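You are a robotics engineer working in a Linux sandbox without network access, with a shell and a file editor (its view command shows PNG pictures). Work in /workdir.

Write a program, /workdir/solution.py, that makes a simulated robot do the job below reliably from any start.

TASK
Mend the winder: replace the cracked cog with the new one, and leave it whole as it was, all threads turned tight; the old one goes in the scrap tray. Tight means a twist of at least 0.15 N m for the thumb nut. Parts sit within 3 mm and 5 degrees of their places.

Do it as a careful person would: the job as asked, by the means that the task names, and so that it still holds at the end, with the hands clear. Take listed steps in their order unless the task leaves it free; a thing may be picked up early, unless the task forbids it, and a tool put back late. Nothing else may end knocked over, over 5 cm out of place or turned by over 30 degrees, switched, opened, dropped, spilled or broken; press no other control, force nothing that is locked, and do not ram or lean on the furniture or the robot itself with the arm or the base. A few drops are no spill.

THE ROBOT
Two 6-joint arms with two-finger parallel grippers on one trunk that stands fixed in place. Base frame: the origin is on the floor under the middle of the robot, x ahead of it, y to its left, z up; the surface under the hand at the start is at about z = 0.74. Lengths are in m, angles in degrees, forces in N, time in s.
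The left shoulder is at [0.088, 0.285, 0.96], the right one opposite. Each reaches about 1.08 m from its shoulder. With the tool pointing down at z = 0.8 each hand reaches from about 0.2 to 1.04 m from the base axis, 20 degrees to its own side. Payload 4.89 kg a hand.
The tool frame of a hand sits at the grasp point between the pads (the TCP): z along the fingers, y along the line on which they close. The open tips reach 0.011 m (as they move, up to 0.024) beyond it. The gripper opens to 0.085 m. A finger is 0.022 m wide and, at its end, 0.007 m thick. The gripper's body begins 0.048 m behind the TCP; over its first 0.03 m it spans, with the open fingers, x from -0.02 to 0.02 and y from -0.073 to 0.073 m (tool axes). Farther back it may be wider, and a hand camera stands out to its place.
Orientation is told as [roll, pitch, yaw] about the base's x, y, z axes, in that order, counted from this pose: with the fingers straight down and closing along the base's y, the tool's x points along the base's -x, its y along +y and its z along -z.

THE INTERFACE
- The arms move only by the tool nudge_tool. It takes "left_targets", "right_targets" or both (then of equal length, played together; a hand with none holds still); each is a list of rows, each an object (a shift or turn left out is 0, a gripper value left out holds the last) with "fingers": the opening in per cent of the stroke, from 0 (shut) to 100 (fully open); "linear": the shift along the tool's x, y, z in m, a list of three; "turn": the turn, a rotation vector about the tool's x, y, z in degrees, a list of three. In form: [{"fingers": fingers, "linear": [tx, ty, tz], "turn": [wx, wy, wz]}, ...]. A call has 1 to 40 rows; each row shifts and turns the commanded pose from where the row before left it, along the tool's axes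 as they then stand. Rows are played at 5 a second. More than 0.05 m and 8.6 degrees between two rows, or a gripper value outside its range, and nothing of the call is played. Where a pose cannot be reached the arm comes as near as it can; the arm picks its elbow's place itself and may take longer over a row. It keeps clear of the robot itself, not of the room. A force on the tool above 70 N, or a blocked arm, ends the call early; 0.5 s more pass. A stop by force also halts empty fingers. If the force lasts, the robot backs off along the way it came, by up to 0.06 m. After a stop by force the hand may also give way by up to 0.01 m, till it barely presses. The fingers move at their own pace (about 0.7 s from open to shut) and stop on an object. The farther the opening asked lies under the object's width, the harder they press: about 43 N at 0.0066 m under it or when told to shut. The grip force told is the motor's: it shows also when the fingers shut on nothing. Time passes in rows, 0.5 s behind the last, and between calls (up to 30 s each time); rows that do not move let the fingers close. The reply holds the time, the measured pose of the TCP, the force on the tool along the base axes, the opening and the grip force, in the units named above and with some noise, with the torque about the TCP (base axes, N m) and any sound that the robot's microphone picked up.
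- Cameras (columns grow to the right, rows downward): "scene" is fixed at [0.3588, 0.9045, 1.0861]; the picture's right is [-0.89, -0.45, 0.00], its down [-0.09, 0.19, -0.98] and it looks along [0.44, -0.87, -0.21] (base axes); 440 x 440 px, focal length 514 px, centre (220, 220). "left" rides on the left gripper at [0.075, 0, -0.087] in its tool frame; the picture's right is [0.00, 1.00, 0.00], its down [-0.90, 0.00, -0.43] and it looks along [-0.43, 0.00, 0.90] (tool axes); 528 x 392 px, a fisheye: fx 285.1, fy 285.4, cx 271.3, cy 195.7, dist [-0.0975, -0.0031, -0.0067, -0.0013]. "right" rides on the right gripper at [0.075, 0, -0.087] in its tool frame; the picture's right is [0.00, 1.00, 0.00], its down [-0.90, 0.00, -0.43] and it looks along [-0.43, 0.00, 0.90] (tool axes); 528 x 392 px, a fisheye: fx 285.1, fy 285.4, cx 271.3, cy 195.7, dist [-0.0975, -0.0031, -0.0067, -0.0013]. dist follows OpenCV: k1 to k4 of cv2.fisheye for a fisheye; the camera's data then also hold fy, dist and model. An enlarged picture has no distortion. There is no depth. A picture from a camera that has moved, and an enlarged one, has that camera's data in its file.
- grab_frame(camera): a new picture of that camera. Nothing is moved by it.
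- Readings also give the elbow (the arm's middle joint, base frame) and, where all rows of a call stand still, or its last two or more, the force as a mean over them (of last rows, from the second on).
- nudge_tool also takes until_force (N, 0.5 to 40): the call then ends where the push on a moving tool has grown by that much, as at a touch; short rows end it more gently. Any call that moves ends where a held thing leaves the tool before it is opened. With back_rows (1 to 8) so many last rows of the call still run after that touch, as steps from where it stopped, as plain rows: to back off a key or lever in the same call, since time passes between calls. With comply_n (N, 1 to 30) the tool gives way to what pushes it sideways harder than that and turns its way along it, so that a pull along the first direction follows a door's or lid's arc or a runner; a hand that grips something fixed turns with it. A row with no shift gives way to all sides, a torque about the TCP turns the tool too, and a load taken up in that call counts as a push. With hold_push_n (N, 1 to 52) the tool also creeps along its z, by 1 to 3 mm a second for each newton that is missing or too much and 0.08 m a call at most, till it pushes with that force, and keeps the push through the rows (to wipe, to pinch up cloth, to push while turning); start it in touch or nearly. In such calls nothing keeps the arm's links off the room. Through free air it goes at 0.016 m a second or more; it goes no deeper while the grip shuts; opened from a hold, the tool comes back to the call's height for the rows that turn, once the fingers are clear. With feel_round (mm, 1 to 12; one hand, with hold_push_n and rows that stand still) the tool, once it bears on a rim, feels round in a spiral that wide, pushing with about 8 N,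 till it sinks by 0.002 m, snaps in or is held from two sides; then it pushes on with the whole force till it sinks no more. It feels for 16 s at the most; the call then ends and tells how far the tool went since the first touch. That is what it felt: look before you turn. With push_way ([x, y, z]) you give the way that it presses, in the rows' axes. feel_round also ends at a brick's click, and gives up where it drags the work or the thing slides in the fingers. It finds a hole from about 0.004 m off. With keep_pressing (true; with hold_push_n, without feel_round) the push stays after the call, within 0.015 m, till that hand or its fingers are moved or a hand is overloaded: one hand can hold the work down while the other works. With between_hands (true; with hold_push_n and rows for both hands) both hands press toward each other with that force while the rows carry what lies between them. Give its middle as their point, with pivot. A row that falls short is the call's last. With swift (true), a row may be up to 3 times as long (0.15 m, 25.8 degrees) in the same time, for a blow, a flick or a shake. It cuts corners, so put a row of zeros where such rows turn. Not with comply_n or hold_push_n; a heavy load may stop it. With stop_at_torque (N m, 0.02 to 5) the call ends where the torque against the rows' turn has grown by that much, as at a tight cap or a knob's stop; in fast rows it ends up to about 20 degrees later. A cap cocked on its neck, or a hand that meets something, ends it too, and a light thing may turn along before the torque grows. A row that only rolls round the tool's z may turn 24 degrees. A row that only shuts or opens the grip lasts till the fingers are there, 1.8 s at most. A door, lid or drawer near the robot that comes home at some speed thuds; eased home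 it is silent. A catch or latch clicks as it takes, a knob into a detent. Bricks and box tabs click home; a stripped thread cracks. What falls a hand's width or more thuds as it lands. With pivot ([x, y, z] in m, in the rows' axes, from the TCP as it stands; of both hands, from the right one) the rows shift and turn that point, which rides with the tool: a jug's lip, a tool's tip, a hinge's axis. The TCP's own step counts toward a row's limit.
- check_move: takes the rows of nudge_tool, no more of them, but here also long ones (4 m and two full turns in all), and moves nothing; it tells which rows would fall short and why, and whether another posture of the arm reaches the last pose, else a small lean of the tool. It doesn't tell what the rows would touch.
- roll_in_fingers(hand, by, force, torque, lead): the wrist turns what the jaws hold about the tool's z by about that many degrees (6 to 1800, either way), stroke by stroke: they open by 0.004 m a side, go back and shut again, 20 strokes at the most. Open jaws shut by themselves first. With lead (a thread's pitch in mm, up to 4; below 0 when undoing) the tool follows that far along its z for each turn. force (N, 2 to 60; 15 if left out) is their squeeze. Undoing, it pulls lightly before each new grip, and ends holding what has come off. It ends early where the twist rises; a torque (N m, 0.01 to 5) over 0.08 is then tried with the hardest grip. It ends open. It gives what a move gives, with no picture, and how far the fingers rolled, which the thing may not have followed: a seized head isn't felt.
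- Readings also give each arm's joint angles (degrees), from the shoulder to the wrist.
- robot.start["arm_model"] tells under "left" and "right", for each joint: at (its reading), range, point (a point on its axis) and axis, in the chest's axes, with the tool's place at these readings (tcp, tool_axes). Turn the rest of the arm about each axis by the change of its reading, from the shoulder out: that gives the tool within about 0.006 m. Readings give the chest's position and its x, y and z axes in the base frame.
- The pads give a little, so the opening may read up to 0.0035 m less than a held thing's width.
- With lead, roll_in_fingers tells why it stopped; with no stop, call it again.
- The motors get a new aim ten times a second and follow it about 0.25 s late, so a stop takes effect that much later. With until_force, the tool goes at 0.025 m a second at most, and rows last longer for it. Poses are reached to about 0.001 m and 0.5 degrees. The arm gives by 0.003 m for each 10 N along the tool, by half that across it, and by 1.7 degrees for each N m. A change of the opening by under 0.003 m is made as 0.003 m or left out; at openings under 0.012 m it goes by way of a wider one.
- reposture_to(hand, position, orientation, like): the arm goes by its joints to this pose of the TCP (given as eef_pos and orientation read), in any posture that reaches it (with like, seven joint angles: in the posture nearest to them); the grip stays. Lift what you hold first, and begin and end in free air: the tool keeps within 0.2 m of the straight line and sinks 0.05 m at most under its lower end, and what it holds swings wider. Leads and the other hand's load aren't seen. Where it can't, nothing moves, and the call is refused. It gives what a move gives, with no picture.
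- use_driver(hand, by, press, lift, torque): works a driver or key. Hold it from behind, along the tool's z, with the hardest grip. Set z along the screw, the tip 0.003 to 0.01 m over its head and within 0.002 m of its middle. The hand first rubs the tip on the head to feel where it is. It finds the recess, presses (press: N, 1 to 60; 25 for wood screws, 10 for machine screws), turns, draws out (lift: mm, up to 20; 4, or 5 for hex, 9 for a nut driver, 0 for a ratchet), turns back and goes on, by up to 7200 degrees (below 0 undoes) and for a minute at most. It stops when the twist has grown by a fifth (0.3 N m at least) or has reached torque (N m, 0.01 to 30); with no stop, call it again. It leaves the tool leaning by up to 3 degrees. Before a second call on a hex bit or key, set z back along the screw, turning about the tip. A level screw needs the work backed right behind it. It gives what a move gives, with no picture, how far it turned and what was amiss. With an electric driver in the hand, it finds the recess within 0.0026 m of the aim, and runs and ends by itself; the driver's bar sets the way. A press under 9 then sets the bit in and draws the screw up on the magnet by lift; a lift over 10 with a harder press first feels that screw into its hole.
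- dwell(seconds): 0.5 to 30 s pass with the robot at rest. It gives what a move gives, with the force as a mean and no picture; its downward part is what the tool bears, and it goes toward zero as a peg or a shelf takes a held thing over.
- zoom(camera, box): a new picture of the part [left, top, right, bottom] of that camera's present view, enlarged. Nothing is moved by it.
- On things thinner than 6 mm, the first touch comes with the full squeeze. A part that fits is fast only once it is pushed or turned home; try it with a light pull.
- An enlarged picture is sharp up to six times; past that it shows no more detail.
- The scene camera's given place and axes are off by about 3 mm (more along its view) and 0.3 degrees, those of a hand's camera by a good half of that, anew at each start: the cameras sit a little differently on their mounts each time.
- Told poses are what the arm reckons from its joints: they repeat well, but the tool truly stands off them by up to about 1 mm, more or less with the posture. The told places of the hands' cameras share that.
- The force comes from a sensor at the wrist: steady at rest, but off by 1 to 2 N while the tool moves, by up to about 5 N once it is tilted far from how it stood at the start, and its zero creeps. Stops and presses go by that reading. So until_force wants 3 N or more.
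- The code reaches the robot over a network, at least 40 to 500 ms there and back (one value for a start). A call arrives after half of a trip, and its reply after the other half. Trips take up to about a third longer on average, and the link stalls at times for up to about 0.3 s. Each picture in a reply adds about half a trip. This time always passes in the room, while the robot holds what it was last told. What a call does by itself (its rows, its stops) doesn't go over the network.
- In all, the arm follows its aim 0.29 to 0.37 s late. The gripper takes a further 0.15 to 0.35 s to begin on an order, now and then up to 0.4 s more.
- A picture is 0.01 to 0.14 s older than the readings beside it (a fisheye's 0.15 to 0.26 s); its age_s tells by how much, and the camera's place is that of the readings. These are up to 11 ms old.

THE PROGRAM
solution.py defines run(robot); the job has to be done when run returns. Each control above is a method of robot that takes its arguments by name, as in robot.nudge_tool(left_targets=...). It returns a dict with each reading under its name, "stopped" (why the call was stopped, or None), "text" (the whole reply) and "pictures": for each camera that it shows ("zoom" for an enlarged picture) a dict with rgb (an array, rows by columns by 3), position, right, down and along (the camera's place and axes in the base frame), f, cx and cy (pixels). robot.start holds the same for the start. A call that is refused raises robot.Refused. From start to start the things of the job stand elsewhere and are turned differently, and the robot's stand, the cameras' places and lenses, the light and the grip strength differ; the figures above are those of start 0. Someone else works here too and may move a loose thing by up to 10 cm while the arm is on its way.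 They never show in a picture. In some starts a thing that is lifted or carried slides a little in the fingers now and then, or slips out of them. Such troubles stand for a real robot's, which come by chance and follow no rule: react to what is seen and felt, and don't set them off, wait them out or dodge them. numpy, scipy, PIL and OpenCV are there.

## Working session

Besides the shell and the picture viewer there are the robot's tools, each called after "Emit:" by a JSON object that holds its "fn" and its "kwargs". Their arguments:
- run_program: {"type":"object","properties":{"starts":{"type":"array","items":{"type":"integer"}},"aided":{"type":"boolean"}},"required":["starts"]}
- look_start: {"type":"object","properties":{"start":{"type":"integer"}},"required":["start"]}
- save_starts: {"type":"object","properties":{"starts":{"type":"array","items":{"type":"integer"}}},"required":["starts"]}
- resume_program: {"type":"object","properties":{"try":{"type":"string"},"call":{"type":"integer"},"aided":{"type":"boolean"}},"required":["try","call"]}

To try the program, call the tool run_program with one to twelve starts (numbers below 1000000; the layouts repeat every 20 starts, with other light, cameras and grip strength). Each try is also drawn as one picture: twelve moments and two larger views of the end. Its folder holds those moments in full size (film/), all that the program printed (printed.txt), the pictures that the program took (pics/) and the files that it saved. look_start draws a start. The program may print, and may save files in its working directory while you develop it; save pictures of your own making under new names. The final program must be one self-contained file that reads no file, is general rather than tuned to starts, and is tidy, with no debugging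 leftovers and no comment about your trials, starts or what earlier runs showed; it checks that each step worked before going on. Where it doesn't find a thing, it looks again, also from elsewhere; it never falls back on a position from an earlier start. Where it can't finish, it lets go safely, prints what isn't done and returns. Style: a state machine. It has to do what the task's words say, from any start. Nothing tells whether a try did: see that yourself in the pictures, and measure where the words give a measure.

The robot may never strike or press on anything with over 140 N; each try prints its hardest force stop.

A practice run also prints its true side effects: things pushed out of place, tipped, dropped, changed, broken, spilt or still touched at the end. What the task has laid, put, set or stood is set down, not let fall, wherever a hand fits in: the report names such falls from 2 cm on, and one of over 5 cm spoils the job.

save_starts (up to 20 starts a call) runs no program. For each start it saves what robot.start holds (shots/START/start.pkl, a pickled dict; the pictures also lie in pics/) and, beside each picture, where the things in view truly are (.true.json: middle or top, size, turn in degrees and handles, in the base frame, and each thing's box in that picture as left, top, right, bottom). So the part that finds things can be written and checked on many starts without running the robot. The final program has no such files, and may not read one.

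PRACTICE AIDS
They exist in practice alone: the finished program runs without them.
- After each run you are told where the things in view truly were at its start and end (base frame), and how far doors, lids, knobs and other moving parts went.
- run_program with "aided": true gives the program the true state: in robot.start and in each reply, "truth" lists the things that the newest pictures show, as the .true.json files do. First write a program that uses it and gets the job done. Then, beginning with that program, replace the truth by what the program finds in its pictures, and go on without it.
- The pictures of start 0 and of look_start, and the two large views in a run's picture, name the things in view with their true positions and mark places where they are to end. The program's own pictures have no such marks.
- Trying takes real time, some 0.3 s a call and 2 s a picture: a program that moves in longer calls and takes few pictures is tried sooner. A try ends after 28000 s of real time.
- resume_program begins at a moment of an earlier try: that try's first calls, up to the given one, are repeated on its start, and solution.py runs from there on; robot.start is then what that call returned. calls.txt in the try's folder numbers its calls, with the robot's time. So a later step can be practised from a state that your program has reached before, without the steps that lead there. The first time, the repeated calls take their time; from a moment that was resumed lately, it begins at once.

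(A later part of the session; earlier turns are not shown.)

Emit:
{"fn": "run_program", "kwargs": {"starts": [80,81,82,83,84,85,86,87,88,89,90,91]}}

```text
start 80: the program ran to its end; ended at 1199 s after 475 calls; force stops 0; side effects: none; picture: runs/037_start80/film.png
truly, at the start (base frame, m): large gear middle [0.7, 0.29, 0.785], turned -90.0 degrees; cog middle [0.569, 0.102, 0.761], turned -102.0 degrees; gear cover middle [0.7, 0.26, 0.78], turned -90.0 degrees; yarn core middle [0.7, 0.212, 0.841], turned -90.0 degrees; thumb nut middle [0.7, 0.367, 0.79], turned -90.0 degrees; thumb nut middle [0.7, 0.154, 0.79], turned -90.0 degrees; crank middle [0.7, 0.307, 0.819], turned -90.0 degrees; cracked cog middle [0.7, 0.212, 0.785], turned -90.0 degrees; scrap top [0.738, -0.049, 0.744], turned -56.0 degrees; scrap tray middle [0.738, -0.049, 0.752], turned -56.0 degrees; winder base middle [0.703, 0.243, 0.811], turned -90.0 degrees
truly, at the end (base frame, m): large gear middle [0.7, 0.289, 0.785], turned -90.0 degrees; cog middle [0.699, 0.211, 0.785], turned -105.0 degrees; gear cover middle [0.7, 0.259, 0.78], turned -90.0 degrees; yarn core middle [0.7, 0.211, 0.841], turned -90.0 degrees; thumb nut middle [0.7, 0.366, 0.79], turned 61.0 degrees; thumb nut middle [0.699, 0.153, 0.79], turned 62.0 degrees; crank middle [0.701, 0.307, 0.819], turned -92.0 degrees; cracked cog middle [0.737, -0.05, 0.765], turned -91.0 degrees; scrap top [0.738, -0.049, 0.744], turned -56.0 degrees
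The right nut is tightened to 0.24 N m.
The left nut is tightened to 0.24 N m.
The winder is mended and the old cog is in the scrap tray.

start 81: the program ran to its end; ended at 1296 s after 571 calls; force stops 0; side effects: none; picture: runs/037_start81/film.png
truly, at the start (base frame, m): large gear middle [0.65, 0.19, 0.785], turned -90.0 degrees; cog middle [0.541, -0.012, 0.761], turned -110.0 degrees; gear cover middle [0.65, 0.16, 0.78], turned -90.0 degrees; yarn core middle [0.65, 0.112, 0.841], turned -90.0 degrees; thumb nut middle [0.65, 0.267, 0.79], turned -90.0 degrees; thumb nut middle [0.65, 0.054, 0.79], turned -90.0 degrees; crank middle [0.65, 0.207, 0.819], turned -90.0 degrees; cracked cog middle [0.65, 0.112, 0.785], turned -90.0 degrees; scrap top [0.675, -0.082, 0.744], turned 101.0 degrees; scrap tray middle [0.675, -0.082, 0.752], turned 101.0 degrees; leaflet middle [0.864, 0.023, 0.873], turned -90.0 degrees; winder base middle [0.653, 0.143, 0.811], turned -90.0 degrees
truly, at the end (base frame, m): large gear middle [0.649, 0.19, 0.785], turned -91.0 degrees; cog middle [0.649, 0.112, 0.785], turned -105.0 degrees; gear cover middle [0.649, 0.16, 0.78], turned -90.0 degrees; yarn core middle [0.649, 0.111, 0.841], turned -90.0 degrees; thumb nut middle [0.649, 0.267, 0.79], turned 52.0 degrees; thumb nut middle [0.648, 0.054, 0.79], turned 62.0 degrees; crank middle [0.65, 0.207, 0.819], turned -92.0 degrees; cracked cog middle [0.674, -0.083, 0.765], turned -91.0 degrees; scrap top [0.675, -0.082, 0.744], turned 101.0 degrees
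The cover slipped out of the fingers.
Looking for the cover again.
The right nut is tightened to 0.24 N m.
The left nut is tightened to 0.21 N m.
The crank slipped out of the fingers.
Looking for the crank again.
The winder is mended and the old cog is in the scrap tray.

start 82: the program ran to its end; ended at 1234 s after 486 calls; force stops 0; side effects: none; picture: runs/037_start82/film.png
truly, at the start (base frame, m): large gear middle [0.65, 0.14, 0.785], turned -90.0 degrees; cog middle [0.482, 0.136, 0.761], turned -85.0 degrees; gear cover middle [0.65, 0.11, 0.78], turned -90.0 degrees; yarn core middle [0.65, 0.062, 0.841], turned -90.0 degrees; thumb nut middle [0.65, 0.217, 0.79], turned -90.0 degrees; thumb nut middle [0.65, 0.004, 0.79], turned -90.0 degrees; crank middle [0.65, 0.157, 0.819], turned -90.0 degrees; scrap top [0.674, -0.224, 0.744], turned -120.0 degrees; scrap tray middle [0.674, -0.224, 0.752], turned -120.0 degrees; winder base middle [0.653, 0.093, 0.811], turned -90.0 degrees
truly, at the end (base frame, m): large gear middle [0.649, 0.14, 0.785], turned -90.0 degrees; gear cover middle [0.649, 0.11, 0.78], turned -90.0 degrees; yarn core middle [0.649, 0.062, 0.841], turned -90.0 degrees; thumb nut middle [0.649, 0.217, 0.79], turned 61.0 degrees; thumb nut middle [0.649, 0.004, 0.79], turned 54.0 degrees; crank middle [0.65, 0.157, 0.819], turned -91.0 degrees; cracked cog middle [0.674, -0.223, 0.765], turned -90.0 degrees; scrap top [0.674, -0.224, 0.744], turned -120.0 degrees
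The right nut is tightened to 0.24 N m.
The left nut is tightened to 0.24 N m.
The winder is mended and the old cog is in the scrap tray.

start 83: the program ran to its end; ended at 1320 s after 562 calls; force stops 0; side effects: none; picture: runs/037_start83/film.png
truly, at the start (base frame, m): large gear middle [0.75, 0.29, 0.785], turned -90.0 degrees; cog middle [0.751, 0.011, 0.761], turned 106.0 degrees; gear cover middle [0.75, 0.26, 0.78], turned -90.0 degrees; yarn core middle [0.75, 0.212, 0.841], turned -90.0 degrees; thumb nut middle [0.75, 0.367, 0.79], turned -90.0 degrees; thumb nut middle [0.75, 0.154, 0.79], turned -90.0 degrees; crank middle [0.75, 0.307, 0.819], turned -90.0 degrees; cracked cog middle [0.75, 0.212, 0.785], turned -90.0 degrees; scrap top [0.86, -0.079, 0.744], turned -73.0 degrees; winder base middle [0.753, 0.243, 0.811], turned -90.0 degrees; scrap tray middle [0.86, -0.079, 0.752], turned -73.0 degrees
truly, at the end (base frame, m): large gear middle [0.749, 0.289, 0.785], turned -90.0 degrees; cog middle [0.749, 0.211, 0.785], turned 105.0 degrees; gear cover middle [0.749, 0.259, 0.78], turned -90.0 degrees; yarn core middle [0.749, 0.211, 0.841], turned -90.0 degrees; thumb nut middle [0.749, 0.366, 0.79], turned 76.0 degrees; thumb nut middle [0.748, 0.153, 0.79], turned 59.0 degrees; crank middle [0.75, 0.307, 0.819], turned -91.0 degrees; cracked cog middle [0.859, -0.079, 0.765], turned -90.0 degrees; scrap top [0.86, -0.079, 0.744], turned -73.0 degrees
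The right nut is tightened to 0.24 N m.
The left nut is tightened to 0.21 N m.
The winder is mended and the old cog is in the scrap tray.

start 84: the program ran to its end; ended at 1056 s after 480 calls; force stops 0; side effects: none; picture: runs/037_start84/film.png
truly, at the start (base frame, m): large gear middle [0.75, 0.14, 0.785], turned -90.0 degrees; cog middle [0.681, -0.099, 0.761], turned -5.0 degrees; gear cover middle [0.75, 0.11, 0.78], turned -90.0 degrees; yarn core middle [0.75, 0.062, 0.841], turned -90.0 degrees; thumb nut middle [0.75, 0.217, 0.79], turned -90.0 degrees; thumb nut middle [0.75, 0.004, 0.79], turned -90.0 degrees; crank middle [0.75, 0.157, 0.819], turned -90.0 degrees; scrap top [0.652, -0.225, 0.744], turned -109.0 degrees; scrap tray middle [0.652, -0.225, 0.752], turned -109.0 degrees; winder base middle [0.753, 0.093, 0.811], turned -90.0 degrees
truly, at the end (base frame, m): large gear middle [0.75, 0.14, 0.785], turned -90.0 degrees; gear cover middle [0.75, 0.11, 0.78], turned -90.0 degrees; yarn core middle [0.749, 0.062, 0.841], turned -90.0 degrees; thumb nut middle [0.75, 0.217, 0.79], turned 59.0 degrees; thumb nut middle [0.749, 0.004, 0.79], turned 58.0 degrees; crank middle [0.75, 0.157, 0.819], turned -91.0 degrees; cracked cog middle [0.65, -0.226, 0.765], turned -90.0 degrees; scrap top [0.652, -0.225, 0.744], turned -109.0 degrees
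The right nut is tightened to 0.24 N m.
The left nut is tightened to 0.24 N m.
The winder is mended and the old cog is in the scrap tray.

start 85: the program ran to its end; ended at 1128 s after 492 calls; force stops 0; side effects: none; picture: runs/037_start85/film.png
truly, at the start (base frame, m): large gear middle [0.7, 0.29, 0.785], turned -90.0 degrees; cog middle [0.729, -0.019, 0.761], turned -164.0 degrees; gear cover middle [0.7, 0.26, 0.78], turned -90.0 degrees; yarn core middle [0.7, 0.212, 0.841], turned -90.0 degrees; thumb nut middle [0.7, 0.367, 0.79], turned -90.0 degrees; thumb nut middle [0.7, 0.154, 0.79], turned -90.0 degrees; crank middle [0.7, 0.307, 0.819], turned -90.0 degrees; cracked cog middle [0.7, 0.212, 0.785], turned -90.0 degrees; scrap top [0.598, 0.014, 0.744], turned -165.0 degrees; scrap tray middle [0.598, 0.014, 0.752], turned -165.0 degrees; winder base middle [0.703, 0.243, 0.811], turned -90.0 degrees; leaflet middle [0.895, 0.113, 0.873], turned -89.0 degrees
truly, at the end (base frame, m): large gear middle [0.7, 0.29, 0.785], turned -90.0 degrees; cog middle [0.699, 0.211, 0.785], turned -164.0 degrees; gear cover middle [0.699, 0.26, 0.78], turned -90.0 degrees; yarn core middle [0.699, 0.212, 0.841], turned -90.0 degrees; thumb nut middle [0.7, 0.367, 0.79], turned 59.0 degrees; thumb nut middle [0.699, 0.154, 0.79], turned 52.0 degrees; crank middle [0.7, 0.307, 0.819], turned -90.0 degrees; cracked cog middle [0.597, 0.014, 0.765], turned -90.0 degrees; scrap top [0.598, 0.014, 0.744], turned -165.0 degrees
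The right nut is tightened to 0.24 N m.
The left nut is tightened to 0.24 N m.
The winder is mended and the old cog is in the scrap tray.

start 86: the program ran to its end; ended at 1032 s after 488 calls; force stops 0; side effects: none; picture: runs/037_start86/film.png
truly, at the start (base frame, m): large gear middle [0.65, 0.14, 0.785], turned -90.0 degrees; cog middle [0.496, 0.054, 0.761], turned -61.0 degrees; gear cover middle [0.65, 0.11, 0.78], turned -90.0 degrees; yarn core middle [0.65, 0.062, 0.841], turned -90.0 degrees; thumb nut middle [0.65, 0.217, 0.79], turned -90.0 degrees; thumb nut middle [0.65, 0.004, 0.79], turned -90.0 degrees; crank middle [0.65, 0.157, 0.819], turned -90.0 degrees; cracked cog middle [0.65, 0.062, 0.785], turned -90.0 degrees; scrap top [0.626, -0.198, 0.744], turned 147.0 degrees; scrap tray middle [0.626, -0.198, 0.752], turned 147.0 degrees; winder base middle [0.653, 0.093, 0.811], turned -90.0 degrees
truly, at the end (base frame, m): large gear middle [0.65, 0.14, 0.785], turned -90.0 degrees; cog middle [0.649, 0.062, 0.785], turned -63.0 degrees; gear cover middle [0.65, 0.111, 0.78], turned -90.0 degrees; yarn core middle [0.649, 0.063, 0.841], turned -90.0 degrees; thumb nut middle [0.65, 0.217, 0.79], turned 53.0 degrees; thumb nut middle [0.649, 0.004, 0.79], turned 53.0 degrees; crank middle [0.65, 0.158, 0.819], turned -90.0 degrees; cracked cog middle [0.626, -0.196, 0.765], turned -91.0 degrees; scrap top [0.626, -0.198, 0.744], turned 147.0 degrees
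The right nut is tightened to 0.24 N m.
The left nut is tightened to 0.24 N m.
The winder is mended and the old cog is in the scrap tray.

start 87: the program ran to its end; ended at 1087 s after 501 calls; force stops 0; side effects: none; picture: runs/037_start87/film.png
truly, at the start (base frame, m): large gear middle [0.7, 0.09, 0.785], turned -90.0 degrees; cog middle [0.6, -0.172, 0.761], turned -151.0 degrees; gear cover middle [0.7, 0.061, 0.78], turned -90.0 degrees; yarn core middle [0.7, 0.012, 0.841], turned -90.0 degrees; thumb nut middle [0.7, 0.167, 0.79], turned -90.0 degrees; thumb nut middle [0.7, -0.046, 0.79], turned -90.0 degrees; crank middle [0.7, 0.108, 0.819], turned -90.0 degrees; cracked cog middle [0.7, 0.012, 0.785], turned -90.0 degrees; scrap top [0.77, -0.297, 0.744], turned -90.0 degrees; winder base middle [0.703, 0.043, 0.811], turned -90.0 degrees; scrap tray middle [0.77, -0.297, 0.752], turned -90.0 degrees; leaflet middle [0.973, 0.061, 0.873], turned -100.0 degrees
truly, at the end (base frame, m): large gear middle [0.7, 0.09, 0.785], turned -90.0 degrees; cog middle [0.699, 0.012, 0.785], turned -152.0 degrees; gear cover middle [0.7, 0.06, 0.78], turned -90.0 degrees; yarn core middle [0.699, 0.012, 0.841], turned -90.0 degrees; thumb nut middle [0.7, 0.167, 0.79], turned 24.0 degrees; thumb nut middle [0.699, -0.046, 0.79], turned -116.0 degrees; crank middle [0.7, 0.107, 0.819], turned -91.0 degrees; cracked cog middle [0.768, -0.298, 0.765], turned -89.0 degrees; scrap top [0.77, -0.297, 0.744], turned -90.0 degrees
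The right nut is tightened to 0.24 N m.
The left nut is tightened to 0.24 N m.
The winder is mended and the old cog is in the scrap tray.

start 88: the program ran to its end; ended at 1129 s after 495 calls; force stops 0; side effects: none; picture: runs/037_start88/film.png
truly, at the start (base frame, m): large gear middle [0.7, 0.19, 0.785], turned -90.0 degrees; cog middle [0.584, 0.103, 0.761], turned 145.0 degrees; gear cover middle [0.7, 0.16, 0.78], turned -90.0 degrees; yarn core middle [0.7, 0.112, 0.841], turned -90.0 degrees; thumb nut middle [0.7, 0.267, 0.79], turned -90.0 degrees; thumb nut middle [0.7, 0.054, 0.79], turned -90.0 degrees; crank middle [0.7, 0.207, 0.819], turned -90.0 degrees; cracked cog middle [0.7, 0.112, 0.785], turned -90.0 degrees; scrap top [0.61, -0.097, 0.744], turned -64.0 degrees; scrap tray middle [0.61, -0.097, 0.752], turned -64.0 degrees; winder base middle [0.703, 0.143, 0.811], turned -90.0 degrees; leaflet middle [0.982, 0.219, 0.873], turned -73.0 degrees
truly, at the end (base frame, m): large gear middle [0.699, 0.19, 0.785], turned -90.0 degrees; cog middle [0.699, 0.112, 0.785], turned 150.0 degrees; gear cover middle [0.699, 0.161, 0.78], turned -90.0 degrees; yarn core middle [0.699, 0.112, 0.841], turned -90.0 degrees; thumb nut middle [0.699, 0.267, 0.79], turned 58.0 degrees; thumb nut middle [0.699, 0.054, 0.79], turned 61.0 degrees; crank middle [0.699, 0.208, 0.819], turned -89.0 degrees; cracked cog middle [0.61, -0.097, 0.765], turned -91.0 degrees; scrap top [0.61, -0.097, 0.744], turned -64.0 degrees
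Looking for the tray again.
The right nut is tightened to 0.24 N m.
The left nut is tightened to 0.24 N m.
The winder is mended and the old cog is in the scrap tray.

start 89: the program ran to its end; ended at 1359 s after 630 calls; force stops 0; side effects: none; picture: runs/037_start89/film.png
truly, at the start (base frame, m): large gear middle [0.8, 0.14, 0.785], turned -90.0 degrees; cog middle [0.813, -0.104, 0.761], turned 122.0 degrees; gear cover middle [0.8, 0.11, 0.78], turned -90.0 degrees; yarn core middle [0.8, 0.062, 0.841], turned -90.0 degrees; thumb nut middle [0.8, 0.217, 0.79], turned -90.0 degrees; thumb nut middle [0.8, 0.004, 0.79], turned -90.0 degrees; crank middle [0.8, 0.157, 0.819], turned -90.0 degrees; scrap top [0.752, -0.245, 0.744], turned -92.0 degrees; scrap tray middle [0.752, -0.245, 0.752], turned -92.0 degrees; winder base middle [0.803, 0.093, 0.811], turned -90.0 degrees
truly, at the end (base frame, m): large gear middle [0.799, 0.139, 0.785], turned -90.0 degrees; cog middle [0.799, 0.061, 0.785], turned 120.0 degrees; gear cover middle [0.799, 0.11, 0.78], turned -90.0 degrees; yarn core middle [0.799, 0.061, 0.841], turned -90.0 degrees; thumb nut middle [0.799, 0.216, 0.79], turned 76.0 degrees; thumb nut middle [0.8, 0.003, 0.79], turned 56.0 degrees; crank middle [0.799, 0.157, 0.819], turned -90.0 degrees; cracked cog middle [0.75, -0.245, 0.765], turned -90.0 degrees; scrap top [0.752, -0.245, 0.744], turned -92.0 degrees
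The left nut slipped out of the fingers.
Looking for the left nut again.
The cover slipped out of the fingers.
Looking for the cover again.
Looking for the cover again.
The cover slipped out of the fingers.
Looking for the cover again.
The right nut is tightened to 0.24 N m.
The left nut is tightened to 0.24 N m.
The winder is mended and the old cog is in the scrap tray.

start 90: the program ran to its end; ended at 1111 s after 534 calls; force stops 0; side effects: none; picture: runs/037_start90/film.png
truly, at the start (base frame, m): large gear middle [0.65, 0.24, 0.785], turned -90.0 degrees; cog middle [0.561, -0.034, 0.761], turned -178.0 degrees; gear cover middle [0.65, 0.21, 0.78], turned -90.0 degrees; yarn core middle [0.65, 0.162, 0.841], turned -90.0 degrees; thumb nut middle [0.65, 0.317, 0.79], turned -90.0 degrees; thumb nut middle [0.65, 0.104, 0.79], turned -90.0 degrees; crank middle [0.65, 0.257, 0.819], turned -90.0 degrees; cracked cog middle [0.65, 0.162, 0.785], turned -90.0 degrees; scrap top [0.731, -0.074, 0.744], turned 122.0 degrees; winder base middle [0.653, 0.193, 0.811], turned -90.0 degrees; scrap tray middle [0.731, -0.074, 0.752], turned 122.0 degrees
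truly, at the end (base frame, m): large gear middle [0.649, 0.24, 0.785], turned -90.0 degrees; cog middle [0.649, 0.162, 0.785], turned 180.0 degrees; gear cover middle [0.649, 0.21, 0.78], turned -90.0 degrees; yarn core middle [0.649, 0.161, 0.841], turned -90.0 degrees; thumb nut middle [0.649, 0.317, 0.79], turned 75.0 degrees; thumb nut middle [0.649, 0.104, 0.79], turned 56.0 degrees; crank middle [0.649, 0.257, 0.819], turned -91.0 degrees; cracked cog middle [0.73, -0.074, 0.765], turned -90.0 degrees; scrap top [0.731, -0.074, 0.744], turned 122.0 degrees
The right nut is tightened to 0.21 N m.
The left nut is tightened to 0.21 N m.
The winder is mended and the old cog is in the scrap tray.

start 91: the program ran to its end; ended at 1164 s after 509 calls; force stops 0; side effects: none; picture: runs/037_start91/film.png
truly, at the start (base frame, m): large gear middle [0.75, 0.14, 0.785], turned -90.0 degrees; cog middle [0.63, -0.111, 0.761], turned 146.0 degrees; gear cover middle [0.75, 0.11, 0.78], turned -90.0 degrees; yarn core middle [0.75, 0.062, 0.841], turned -90.0 degrees; thumb nut middle [0.75, 0.217, 0.79], turned -90.0 degrees; thumb nut middle [0.75, 0.004, 0.79], turned -90.0 degrees; crank middle [0.75, 0.157, 0.819], turned -90.0 degrees; cracked cog middle [0.75, 0.062, 0.785], turned -90.0 degrees; scrap top [0.8, -0.163, 0.744], turned 179.0 degrees; scrap tray middle [0.8, -0.163, 0.752], turned 179.0 degrees; winder base middle [0.753, 0.093, 0.811], turned -90.0 degrees
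truly, at the end (base frame, m): large gear middle [0.749, 0.139, 0.785], turned -90.0 degrees; cog middle [0.748, 0.061, 0.785], turned 150.0 degrees; gear cover middle [0.748, 0.109, 0.78], turned -90.0 degrees; yarn core middle [0.748, 0.062, 0.841], turned -90.0 degrees; thumb nut middle [0.749, 0.216, 0.79], turned 63.0 degrees; thumb nut middle [0.748, 0.003, 0.79], turned -118.0 degrees; crank middle [0.749, 0.157, 0.819], turned -91.0 degrees; cracked cog middle [0.801, -0.163, 0.765], turned -90.0 degrees; scrap top [0.8, -0.163, 0.744], turned 179.0 degrees
The right nut is tightened to 0.24 N m.
The left nut is tightened to 0.24 N m.
The winder is mended and the old cog is in the scrap tray.
```

View /workdir/runs/037_start89/film.png

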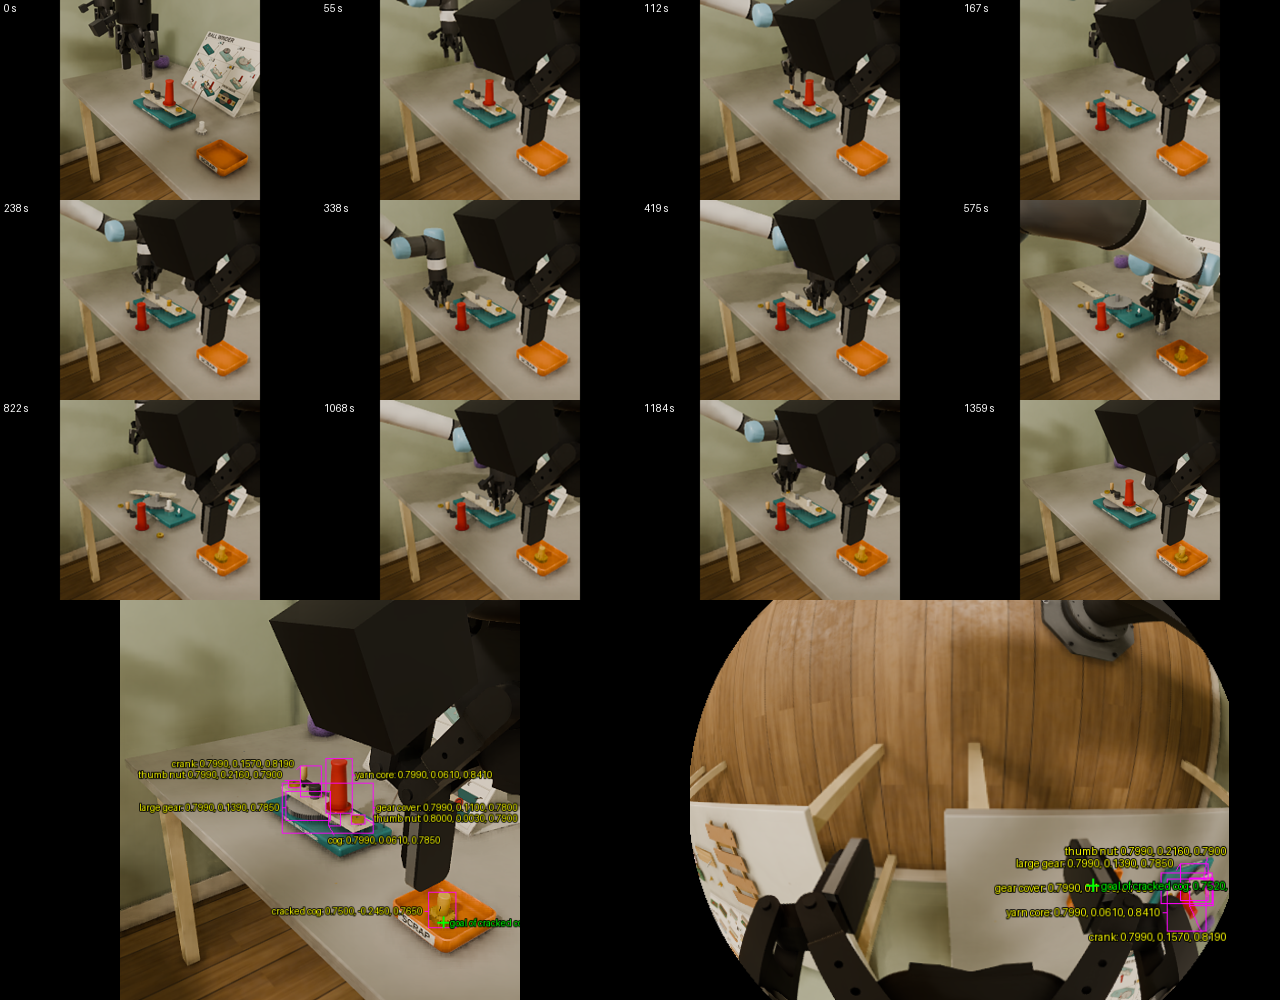

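```bash
cd /workdir && cmp solution.py dev/final_v9.py && ls runs/037_start89 && cat runs/037_start89/printed.txt
```

```text
calls.txt
film
film.png
pics
printed.txt
solution.py
The left nut slipped out of the fingers.
Looking for the left nut again.
The cover slipped out of the fingers.
Looking for the cover again.
Looking for the cover again.
The cover slipped out of the fingers.
Looking for the cover again.
The right nut is tightened to 0.24 N m.
The left nut is tightened to 0.24 N m.
The winder is mended and the old cog is in the scrap tray.
```

Emit:
{"fn": "run_program", "kwargs": {"starts": [92,93,94,95,96,97,98,99,100,101,102,103]}}

```text
start 92: the program ran to its end; ended at 1189 s after 515 calls; force stops 0; side effects: none; picture: runs/038_start92/film.png
truly, at the start (base frame, m): large gear middle [0.75, 0.14, 0.785], turned -90.0 degrees; cog middle [0.641, -0.177, 0.761], turned -18.0 degrees; gear cover middle [0.75, 0.11, 0.78], turned -90.0 degrees; yarn core middle [0.75, 0.062, 0.841], turned -90.0 degrees; thumb nut middle [0.75, 0.217, 0.79], turned -90.0 degrees; thumb nut middle [0.75, 0.004, 0.79], turned -90.0 degrees; crank middle [0.75, 0.157, 0.819], turned -90.0 degrees; cracked cog middle [0.75, 0.062, 0.785], turned -90.0 degrees; scrap top [0.747, -0.18, 0.744], turned 1.0 degrees; scrap tray middle [0.747, -0.18, 0.752], turned 1.0 degrees; winder base middle [0.753, 0.093, 0.811], turned -90.0 degrees
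truly, at the end (base frame, m): large gear middle [0.75, 0.14, 0.785], turned -90.0 degrees; cog middle [0.749, 0.062, 0.785], turned -15.0 degrees; gear cover middle [0.749, 0.111, 0.78], turned -90.0 degrees; yarn core middle [0.749, 0.062, 0.841], turned -90.0 degrees; thumb nut middle [0.75, 0.217, 0.79], turned 57.0 degrees; thumb nut middle [0.748, 0.004, 0.79], turned 56.0 degrees; crank middle [0.75, 0.158, 0.819], turned -90.0 degrees; cracked cog middle [0.746, -0.18, 0.765], turned -92.0 degrees; scrap top [0.747, -0.18, 0.744], turned 1.0 degrees
Looking for the crank again.
The right nut is tightened to 0.24 N m.
The left nut is tightened to 0.24 N m.
The winder is mended and the old cog is in the scrap tray.

start 93: the program ran to its end; ended at 1169 s after 503 calls; force stops 0; side effects: none; picture: runs/038_start93/film.png
truly, at the start (base frame, m): large gear middle [0.65, 0.14, 0.785], turned -90.0 degrees; cog middle [0.678, -0.156, 0.761], turned 171.0 degrees; gear cover middle [0.65, 0.11, 0.78], turned -90.0 degrees; yarn core middle [0.65, 0.062, 0.841], turned -90.0 degrees; thumb nut middle [0.65, 0.217, 0.79], turned -90.0 degrees; thumb nut middle [0.65, 0.004, 0.79], turned -90.0 degrees; crank middle [0.65, 0.157, 0.819], turned -90.0 degrees; cracked cog middle [0.65, 0.062, 0.785], turned -90.0 degrees; scrap top [0.554, -0.209, 0.744], turned -41.0 degrees; scrap tray middle [0.554, -0.209, 0.752], turned -41.0 degrees; winder base middle [0.653, 0.093, 0.811], turned -90.0 degrees; leaflet middle [0.89, 0.109, 0.873], turned -76.0 degrees
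truly, at the end (base frame, m): large gear middle [0.65, 0.14, 0.785], turned -90.0 degrees; cog middle [0.649, 0.062, 0.785], turned 164.0 degrees; gear cover middle [0.649, 0.11, 0.78], turned -90.0 degrees; yarn core middle [0.649, 0.061, 0.841], turned -90.0 degrees; thumb nut middle [0.65, 0.217, 0.79], turned 59.0 degrees; thumb nut middle [0.649, 0.004, 0.79], turned 57.0 degrees; crank middle [0.65, 0.158, 0.819], turned -91.0 degrees; cracked cog middle [0.554, -0.208, 0.765], turned -90.0 degrees; scrap top [0.554, -0.209, 0.744], turned -41.0 degrees
Looking for the crank again.
The right nut is tightened to 0.24 N m.
The left nut is tightened to 0.24 N m.
The winder is mended and the old cog is in the scrap tray.

start 94: the program ran to its end; ended at 1277 s after 518 calls; force stops 0; side effects: none; picture: runs/038_start94/film.png
truly, at the start (base frame, m): large gear middle [0.75, 0.29, 0.785], turned -90.0 degrees; cog middle [0.689, -0.098, 0.761], turned 41.0 degrees; gear cover middle [0.75, 0.26, 0.78], turned -90.0 degrees; yarn core middle [0.75, 0.212, 0.841], turned -90.0 degrees; thumb nut middle [0.75, 0.367, 0.79], turned -90.0 degrees; thumb nut middle [0.75, 0.154, 0.79], turned -90.0 degrees; crank middle [0.75, 0.307, 0.819], turned -90.0 degrees; cracked cog middle [0.75, 0.212, 0.785], turned -90.0 degrees; scrap top [0.91, -0.114, 0.744], turned -78.0 degrees
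truly, at the end (base frame, m): large gear middle [0.75, 0.29, 0.785], turned -90.0 degrees; cog middle [0.749, 0.212, 0.785], turned 43.0 degrees; gear cover middle [0.75, 0.26, 0.78], turned -90.0 degrees; yarn core middle [0.75, 0.212, 0.841], turned -90.0 degrees; thumb nut middle [0.75, 0.366, 0.79], turned 66.0 degrees; thumb nut middle [0.749, 0.153, 0.79], turned 54.0 degrees; crank middle [0.75, 0.307, 0.819], turned -92.0 degrees; cracked cog middle [0.91, -0.114, 0.765], turned -91.0 degrees; scrap top [0.91, -0.114, 0.744], turned -78.0 degrees
Looking for the crank again.
The right nut is tightened to 0.24 N m.
The left nut is tightened to 0.24 N m.
The winder is mended and the old cog is in the scrap tray.

start 95: the program ran to its end; ended at 1083 s after 495 calls; force stops 0; side effects: none; picture: runs/038_start95/film.png
truly, at the start (base frame, m): large gear middle [0.65, 0.09, 0.785], turned -90.0 degrees; cog middle [0.628, -0.148, 0.761], turned -66.0 degrees; gear cover middle [0.65, 0.06, 0.78], turned -90.0 degrees; yarn core middle [0.65, 0.012, 0.841], turned -90.0 degrees; thumb nut middle [0.65, 0.167, 0.79], turned -90.0 degrees; thumb nut middle [0.65, -0.046, 0.79], turned -90.0 degrees; crank middle [0.65, 0.107, 0.819], turned -90.0 degrees; scrap top [0.739, -0.323, 0.744], turned -96.0 degrees; scrap tray middle [0.739, -0.323, 0.752], turned -96.0 degrees; winder base middle [0.653, 0.043, 0.811], turned -90.0 degrees; leaflet middle [0.909, -0.015, 0.873], turned -82.0 degrees
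truly, at the end (base frame, m): large gear middle [0.65, 0.09, 0.785], turned -90.0 degrees; gear cover middle [0.65, 0.06, 0.78], turned -90.0 degrees; yarn core middle [0.65, 0.011, 0.841], turned -90.0 degrees; thumb nut middle [0.651, 0.167, 0.79], turned 59.0 degrees; thumb nut middle [0.65, -0.046, 0.79], turned 58.0 degrees; crank middle [0.65, 0.107, 0.819], turned -90.0 degrees; cracked cog middle [0.737, -0.324, 0.765], turned -91.0 degrees; scrap top [0.739, -0.323, 0.744], turned -96.0 degrees
The right nut is tightened to 0.24 N m.
The left nut is tightened to 0.24 N m.
The winder is mended and the old cog is in the scrap tray.

start 96: the program ran to its end; ended at 1170 s after 511 calls; force stops 0; side effects: none; picture: runs/038_start96/film.png
truly, at the start (base frame, m): large gear middle [0.65, 0.14, 0.785], turned -90.0 degrees; cog middle [0.497, -0.062, 0.761], turned -28.0 degrees; gear cover middle [0.65, 0.11, 0.78], turned -90.0 degrees; yarn core middle [0.65, 0.062, 0.841], turned -90.0 degrees; thumb nut middle [0.65, 0.217, 0.79], turned -90.0 degrees; thumb nut middle [0.65, 0.004, 0.79], turned -90.0 degrees; crank middle [0.65, 0.157, 0.819], turned -90.0 degrees; cracked cog middle [0.65, 0.062, 0.785], turned -90.0 degrees; scrap top [0.614, -0.145, 0.744], turned -15.0 degrees; scrap tray middle [0.614, -0.145, 0.752], turned -15.0 degrees; winder base middle [0.653, 0.093, 0.811], turned -90.0 degrees; leaflet middle [0.984, 0.034, 0.873], turned -75.0 degrees
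truly, at the end (base frame, m): large gear middle [0.65, 0.141, 0.785], turned -90.0 degrees; cog middle [0.649, 0.062, 0.785], turned -29.0 degrees; gear cover middle [0.65, 0.111, 0.78], turned -90.0 degrees; yarn core middle [0.649, 0.063, 0.841], turned -91.0 degrees; thumb nut middle [0.649, 0.217, 0.79], turned 64.0 degrees; thumb nut middle [0.649, 0.004, 0.79], turned 50.0 degrees; crank middle [0.65, 0.158, 0.819], turned -90.0 degrees; cracked cog middle [0.614, -0.143, 0.765], turned -88.0 degrees; scrap top [0.614, -0.145, 0.744], turned -15.0 degrees
Looking for the core again.
The right nut is tightened to 0.24 N m.
The left nut is tightened to 0.24 N m.
The winder is mended and the old cog is in the scrap tray.

start 97: the program ran to its end; ended at 1067 s after 482 calls; force stops 0; side effects: none; picture: runs/038_start97/film.png
truly, at the start (base frame, m): large gear middle [0.7, 0.29, 0.785], turned -90.0 degrees; cog middle [0.759, -0.009, 0.761], turned 104.0 degrees; gear cover middle [0.7, 0.26, 0.78], turned -90.0 degrees; yarn core middle [0.7, 0.212, 0.841], turned -90.0 degrees; thumb nut middle [0.7, 0.367, 0.79], turned -90.0 degrees; thumb nut middle [0.7, 0.154, 0.79], turned -90.0 degrees; crank middle [0.7, 0.307, 0.819], turned -90.0 degrees; scrap top [0.648, 0.009, 0.744], turned 77.0 degrees; scrap tray middle [0.648, 0.009, 0.752], turned 77.0 degrees; winder base middle [0.703, 0.243, 0.811], turned -90.0 degrees
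truly, at the end (base frame, m): large gear middle [0.7, 0.29, 0.785], turned -90.0 degrees; cog middle [0.699, 0.212, 0.785], turned 104.0 degrees; gear cover middle [0.699, 0.26, 0.78], turned -90.0 degrees; yarn core middle [0.699, 0.211, 0.841], turned -90.0 degrees; thumb nut middle [0.7, 0.367, 0.79], turned 49.0 degrees; thumb nut middle [0.699, 0.154, 0.79], turned 34.0 degrees; crank middle [0.7, 0.307, 0.819], turned -92.0 degrees; cracked cog middle [0.647, 0.008, 0.765], turned -91.0 degrees; scrap top [0.648, 0.009, 0.744], turned 77.0 degrees
The right nut is tightened to 0.24 N m.
The left nut is tightened to 0.24 N m.
The winder is mended and the old cog is in the scrap tray.

start 98: the program ran to its end; ended at 1065 s after 480 calls; force stops 0; side effects: none; picture: runs/038_start98/film.png
truly, at the start (base frame, m): large gear middle [0.7, 0.14, 0.785], turned -90.0 degrees; cog middle [0.72, -0.113, 0.761], turned -129.0 degrees; gear cover middle [0.7, 0.11, 0.78], turned -90.0 degrees; yarn core middle [0.7, 0.062, 0.841], turned -90.0 degrees; thumb nut middle [0.7, 0.217, 0.79], turned -90.0 degrees; thumb nut middle [0.7, 0.004, 0.79], turned -90.0 degrees; crank middle [0.7, 0.157, 0.819], turned -90.0 degrees; scrap top [0.641, -0.23, 0.744], turned -78.0 degrees; scrap tray middle [0.641, -0.23, 0.752], turned -78.0 degrees; winder base middle [0.703, 0.093, 0.811], turned -90.0 degrees
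truly, at the end (base frame, m): large gear middle [0.699, 0.139, 0.785], turned -90.0 degrees; gear cover middle [0.699, 0.11, 0.78], turned -90.0 degrees; yarn core middle [0.699, 0.061, 0.841], turned -90.0 degrees; thumb nut middle [0.699, 0.216, 0.79], turned 59.0 degrees; thumb nut middle [0.699, 0.003, 0.79], turned 56.0 degrees; crank middle [0.7, 0.157, 0.819], turned -91.0 degrees; cracked cog middle [0.64, -0.229, 0.765], turned -90.0 degrees; scrap top [0.641, -0.23, 0.744], turned -78.0 degrees
The right nut is tightened to 0.24 N m.
The left nut is tightened to 0.24 N m.
The winder is mended and the old cog is in the scrap tray.

start 99: the program ran to its end; ended at 1071 s after 493 calls; force stops 0; side effects: none; picture: runs/038_start99/film.png
truly, at the start (base frame, m): large gear middle [0.65, 0.29, 0.785], turned -90.0 degrees; cog middle [0.527, 0.119, 0.761], turned -41.0 degrees; gear cover middle [0.65, 0.26, 0.78], turned -90.0 degrees; yarn core middle [0.65, 0.212, 0.841], turned -90.0 degrees; thumb nut middle [0.65, 0.367, 0.79], turned -90.0 degrees; thumb nut middle [0.65, 0.154, 0.79], turned -90.0 degrees; crank middle [0.65, 0.307, 0.819], turned -90.0 degrees; cracked cog middle [0.65, 0.212, 0.785], turned -90.0 degrees; scrap top [0.639, -0.103, 0.744], turned 164.0 degrees; scrap tray middle [0.639, -0.103, 0.752], turned 164.0 degrees; winder base middle [0.653, 0.243, 0.811], turned -90.0 degrees; leaflet middle [0.896, 0.359, 0.873], turned -77.0 degrees
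truly, at the end (base frame, m): large gear middle [0.648, 0.29, 0.785], turned -90.0 degrees; cog middle [0.648, 0.212, 0.785], turned -46.0 degrees; gear cover middle [0.648, 0.26, 0.78], turned -90.0 degrees; yarn core middle [0.649, 0.212, 0.841], turned -90.0 degrees; thumb nut middle [0.649, 0.367, 0.79], turned 56.0 degrees; thumb nut middle [0.648, 0.154, 0.79], turned -119.0 degrees; crank middle [0.648, 0.308, 0.819], turned -90.0 degrees; cracked cog middle [0.639, -0.103, 0.765], turned -90.0 degrees; scrap top [0.639, -0.103, 0.744], turned 164.0 degrees
The right nut is tightened to 0.24 N m.
The left nut is tightened to 0.24 N m.
The winder is mended and the old cog is in the scrap tray.

start 100: the program ran to its end; ended at 1070 s after 493 calls; force stops 0; side effects: none; picture: runs/038_start100/film.png
truly, at the start (base frame, m): large gear middle [0.7, 0.29, 0.785], turned -90.0 degrees; cog middle [0.569, 0.102, 0.761], turned -102.0 degrees; gear cover middle [0.7, 0.26, 0.78], turned -90.0 degrees; yarn core middle [0.7, 0.212, 0.841], turned -90.0 degrees; thumb nut middle [0.7, 0.367, 0.79], turned -90.0 degrees; thumb nut middle [0.7, 0.154, 0.79], turned -90.0 degrees; crank middle [0.7, 0.307, 0.819], turned -90.0 degrees; scrap top [0.738, -0.049, 0.744], turned -56.0 degrees; scrap tray middle [0.738, -0.049, 0.752], turned -56.0 degrees
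truly, at the end (base frame, m): large gear middle [0.7, 0.29, 0.785], turned -90.0 degrees; gear cover middle [0.699, 0.26, 0.78], turned -90.0 degrees; yarn core middle [0.699, 0.212, 0.841], turned -90.0 degrees; thumb nut middle [0.7, 0.367, 0.79], turned 48.0 degrees; thumb nut middle [0.699, 0.154, 0.79], turned -119.0 degrees; crank middle [0.7, 0.308, 0.819], turned -91.0 degrees; cracked cog middle [0.737, -0.05, 0.765], turned -91.0 degrees; scrap top [0.738, -0.049, 0.744], turned -56.0 degrees
The right nut is tightened to 0.24 N m.
The left nut is tightened to 0.24 N m.
The winder is mended and the old cog is in the scrap tray.

start 101: the program ran to its end; ended at 1050 s after 482 calls; force stops 0; side effects: none; picture: runs/038_start101/film.png
truly, at the start (base frame, m): large gear middle [0.65, 0.19, 0.785], turned -90.0 degrees; cog middle [0.541, -0.012, 0.761], turned -110.0 degrees; gear cover middle [0.65, 0.16, 0.78], turned -90.0 degrees; yarn core middle [0.65, 0.112, 0.841], turned -90.0 degrees; thumb nut middle [0.65, 0.267, 0.79], turned -90.0 degrees; thumb nut middle [0.65, 0.054, 0.79], turned -90.0 degrees; crank middle [0.65, 0.207, 0.819], turned -90.0 degrees; cracked cog middle [0.65, 0.112, 0.785], turned -90.0 degrees; scrap top [0.675, -0.082, 0.744], turned 101.0 degrees; scrap tray middle [0.675, -0.082, 0.752], turned 101.0 degrees; winder base middle [0.653, 0.143, 0.811], turned -90.0 degrees; leaflet middle [0.864, 0.023, 0.873], turned -90.0 degrees
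truly, at the end (base frame, m): large gear middle [0.649, 0.189, 0.785], turned -90.0 degrees; cog middle [0.648, 0.111, 0.785], turned -105.0 degrees; gear cover middle [0.65, 0.16, 0.78], turned -90.0 degrees; yarn core middle [0.648, 0.111, 0.841], turned -91.0 degrees; thumb nut middle [0.649, 0.266, 0.79], turned 64.0 degrees; thumb nut middle [0.649, 0.053, 0.79], turned 61.0 degrees; crank middle [0.649, 0.207, 0.819], turned -90.0 degrees; cracked cog middle [0.675, -0.082, 0.765], turned -90.0 degrees; scrap top [0.675, -0.082, 0.744], turned 101.0 degrees
The right nut is tightened to 0.24 N m.
The left nut is tightened to 0.24 N m.
The winder is mended and the old cog is in the scrap tray.

start 102: the program ran to its end; ended at 1071 s after 498 calls; force stops 0; side effects: none; picture: runs/038_start102/film.png
truly, at the start (base frame, m): large gear middle [0.65, 0.14, 0.785], turned -90.0 degrees; cog middle [0.482, 0.136, 0.761], turned -85.0 degrees; gear cover middle [0.65, 0.11, 0.78], turned -90.0 degrees; yarn core middle [0.65, 0.062, 0.841], turned -90.0 degrees; thumb nut middle [0.65, 0.217, 0.79], turned -90.0 degrees; thumb nut middle [0.65, 0.004, 0.79], turned -90.0 degrees; crank middle [0.65, 0.157, 0.819], turned -90.0 degrees; cracked cog middle [0.65, 0.062, 0.785], turned -90.0 degrees; scrap top [0.674, -0.224, 0.744], turned -120.0 degrees; scrap tray middle [0.674, -0.224, 0.752], turned -120.0 degrees; winder base middle [0.653, 0.093, 0.811], turned -90.0 degrees; leaflet middle [0.929, 0.202, 0.873], turned -89.0 degrees
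truly, at the end (base frame, m): large gear middle [0.65, 0.14, 0.785], turned -90.0 degrees; cog middle [0.649, 0.062, 0.785], turned -92.0 degrees; gear cover middle [0.65, 0.11, 0.78], turned -90.0 degrees; yarn core middle [0.649, 0.062, 0.841], turned -91.0 degrees; thumb nut middle [0.65, 0.217, 0.79], turned 51.0 degrees; thumb nut middle [0.649, 0.004, 0.79], turned 52.0 degrees; crank middle [0.65, 0.158, 0.819], turned -90.0 degrees; cracked cog middle [0.674, -0.223, 0.765], turned -91.0 degrees; scrap top [0.674, -0.224, 0.744], turned -120.0 degrees
Looking for the crank again.
The right nut is tightened to 0.24 N m.
The left nut is tightened to 0.24 N m.
The winder is mended and the old cog is in the scrap tray.

start 103: the program ran to its end; ended at 1118 s after 512 calls; force stops 0; side effects: none; picture: runs/038_start103/film.png
truly, at the start (base frame, m): large gear middle [0.75, 0.29, 0.785], turned -90.0 degrees; cog middle [0.751, 0.011, 0.761], turned 106.0 degrees; gear cover middle [0.75, 0.26, 0.78], turned -90.0 degrees; yarn core middle [0.75, 0.212, 0.841], turned -90.0 degrees; thumb nut middle [0.75, 0.367, 0.79], turned -90.0 degrees; thumb nut middle [0.75, 0.154, 0.79], turned -90.0 degrees; crank middle [0.75, 0.307, 0.819], turned -90.0 degrees; cracked cog middle [0.75, 0.212, 0.785], turned -90.0 degrees; scrap top [0.86, -0.079, 0.744], turned -73.0 degrees; winder base middle [0.753, 0.243, 0.811], turned -90.0 degrees; scrap tray middle [0.86, -0.079, 0.752], turned -73.0 degrees
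truly, at the end (base frame, m): large gear middle [0.749, 0.289, 0.785], turned -90.0 degrees; cog middle [0.749, 0.211, 0.785], turned 105.0 degrees; gear cover middle [0.75, 0.26, 0.78], turned -90.0 degrees; yarn core middle [0.749, 0.211, 0.841], turned -90.0 degrees; thumb nut middle [0.75, 0.366, 0.79], turned 56.0 degrees; thumb nut middle [0.749, 0.153, 0.79], turned 59.0 degrees; crank middle [0.75, 0.307, 0.819], turned -91.0 degrees; cracked cog middle [0.86, -0.079, 0.765], turned -90.0 degrees; scrap top [0.86, -0.079, 0.744], turned -73.0 degrees
The right nut is tightened to 0.24 N m.
The left nut is tightened to 0.24 N m.
The winder is mended and the old cog is in the scrap tray.
```

```bash
cd /workdir && cat dev/seq.py && for s in 92 93 94 96 102; do echo "== $s"; cat runs/038_start$s/printed.txt; ls runs/038_start$s/pics | wc -l; done; sed -n 1,140p runs/038_start92/calls.txt | cut -c1-150
```

```text
import sys,numpy as np
L=[l.split() for l in open(f'runs/{sys.argv[1]}/calls.txt')]
t=np.array([0]+[float(l[1]) for l in L]); d=np.diff(t); a,b=int(sys.argv[2]),int(sys.argv[3]); n=0; out=[]
for x,l in zip(d,L):
    pic=l[3] in('grab_frame','zoom'); n+=pic
    if a<=int(l[0])<=b: out.append((f'{l[3][0].upper()}{l[0]}' if pic else f'{x:.1f}'))
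print(' '.join(out))
== 92
Looking for the crank again.
The right nut is tightened to 0.24 N m.
The left nut is tightened to 0.24 N m.
The winder is mended and the old cog is in the scrap tray.
228
== 93
Looking for the crank again.
The right nut is tightened to 0.24 N m.
The left nut is tightened to 0.24 N m.
The winder is mended and the old cog is in the scrap tray.
214
== 94
Looking for the crank again.
The right nut is tightened to 0.24 N m.
The left nut is tightened to 0.24 N m.
The winder is mended and the old cog is in the scrap tray.
226
== 96
Looking for the core again.
The right nut is tightened to 0.24 N m.
The left nut is tightened to 0.24 N m.
The winder is mended and the old cog is in the scrap tray.
222
== 102
Looking for the crank again.
The right nut is tightened to 0.24 N m.
The left nut is tightened to 0.24 N m.
The winder is mended and the old cog is in the scrap tray.
214
1 1.8 s nudge_tool
2 5.9 s nudge_tool
3 7.7 s nudge_tool
4 10.2 s nudge_tool
5 10.4 s grab_frame
6 13.7 s nudge_tool
7 13.9 s grab_frame
8 16.2 s nudge_tool
9 16.4 s grab_frame
10 19.8 s nudge_tool
11 20.0 s grab_frame
12 36.2 s nudge_tool
13 36.4 s grab_frame
14 36.6 s zoom
15 40.8 s nudge_tool
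16 40.9 s grab_frame
17 41.1 s zoom
18 45.3 s nudge_tool
19 45.5 s grab_frame
20 45.7 s zoom
21 49.8 s nudge_tool
22 50.0 s grab_frame
23 50.2 s zoom
24 54.4 s nudge_tool
25 54.5 s grab_frame
26 54.8 s zoom
27 77.5 s nudge_tool
28 77.7 s grab_frame
29 77.9 s zoom
30 82.1 s nudge_tool
31 82.2 s grab_frame
32 82.5 s zoom
33 86.6 s nudge_tool
34 86.8 s grab_frame
35 87.0 s zoom
36 101.5 s nudge_tool
37 101.6 s grab_frame
38 102.0 s zoom
39 105.3 s nudge_tool
40 105.4 s zoom
41 105.7 s grab_frame
42 107.9 s nudge_tool
43 111.0 s nudge_tool
44 112.6 s nudge_tool
45 114.8 s nudge_tool
46 117.0 s nudge_tool
47 121.2 s nudge_tool
48 121.4 s zoom
49 123.4 s nudge_tool
50 125.8 s nudge_tool
51 127.5 s nudge_tool
52 129.7 s nudge_tool
53 129.9 s zoom
54 134.2 s nudge_tool
55 134.3 s grab_frame
56 137.2 s nudge_tool
57 137.4 s zoom
58 137.6 s grab_frame
59 139.8 s nudge_tool
60 143.2 s nudge_tool
61 144.9 s nudge_tool
62 147.0 s nudge_tool
63 149.3 s nudge_tool
64 153.8 s nudge_tool
65 154.0 s zoom
66 156.1 s nudge_tool
67 158.5 s nudge_tool
68 160.0 s nudge_tool
69 162.2 s nudge_tool
70 162.4 s zoom
71 166.7 s nudge_tool
72 166.8 s grab_frame
73 170.7 s nudge_tool
74 170.8 s zoom
75 171.0 s grab_frame
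76 173.2 s nudge_tool
77 174.8 s nudge_tool
78 176.5 s nudge_tool
79 178.8 s nudge_tool
80 181.5 s nudge_tool
81 184.9 s nudge_tool
82 188.1 s nudge_tool
83 191.6 s nudge_tool
84 194.6 s nudge_tool
85 197.7 s nudge_tool
86 200.7 s nudge_tool
87 204.2 s nudge_tool
88 207.4 s nudge_tool
89 210.4 s nudge_tool
90 213.4 s nudge_tool
91 216.3 s nudge_tool
92 219.3 s nudge_tool
93 222.4 s nudge_tool
94 225.4 s nudge_tool
95 228.9 s nudge_tool
96 232.0 s nudge_tool
97 235.5 s nudge_tool
98 238.5 s nudge_tool
99 242.0 s nudge_tool
100 245.2 s nudge_tool
101 247.1 s nudge_tool
102 248.1 s nudge_tool
103 251.6 s nudge_tool
104 254.7 s nudge_tool
105 256.5 s nudge_tool
106 257.6 s nudge_tool
107 261.0 s nudge_tool
108 264.2 s nudge_tool
109 265.9 s nudge_tool
110 267.3 s nudge_tool
111 271.6 s nudge_tool
112 271.7 s zoom
113 273.6 s nudge_tool
114 276.0 s nudge_tool
115 277.5 s nudge_tool
116 279.4 s nudge_tool
117 279.5 s zoom
118 286.1 s nudge_tool
119 286.3 s grab_frame
120 290.1 s nudge_tool
121 290.2 s zoom
122 290.5 s grab_frame
123 292.7 s nudge_tool
124 294.4 s nudge_tool
125 296.0 s nudge_tool
126 297.6 s nudge_tool
127 299.3 s nudge_tool
128 301.5 s nudge_tool
129 304.1 s nudge_tool
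130 307.8 s nudge_tool
131 310.9 s nudge_tool
132 314.3 s nudge_tool
133 317.4 s nudge_tool
134 320.8 s nudge_tool
135 324.2 s nudge_tool
136 327.5 s nudge_tool
137 330.7 s nudge_tool
138 334.2 s nudge_tool
139 337.4 s nudge_tool
140 340.8 s nudge_tool
```

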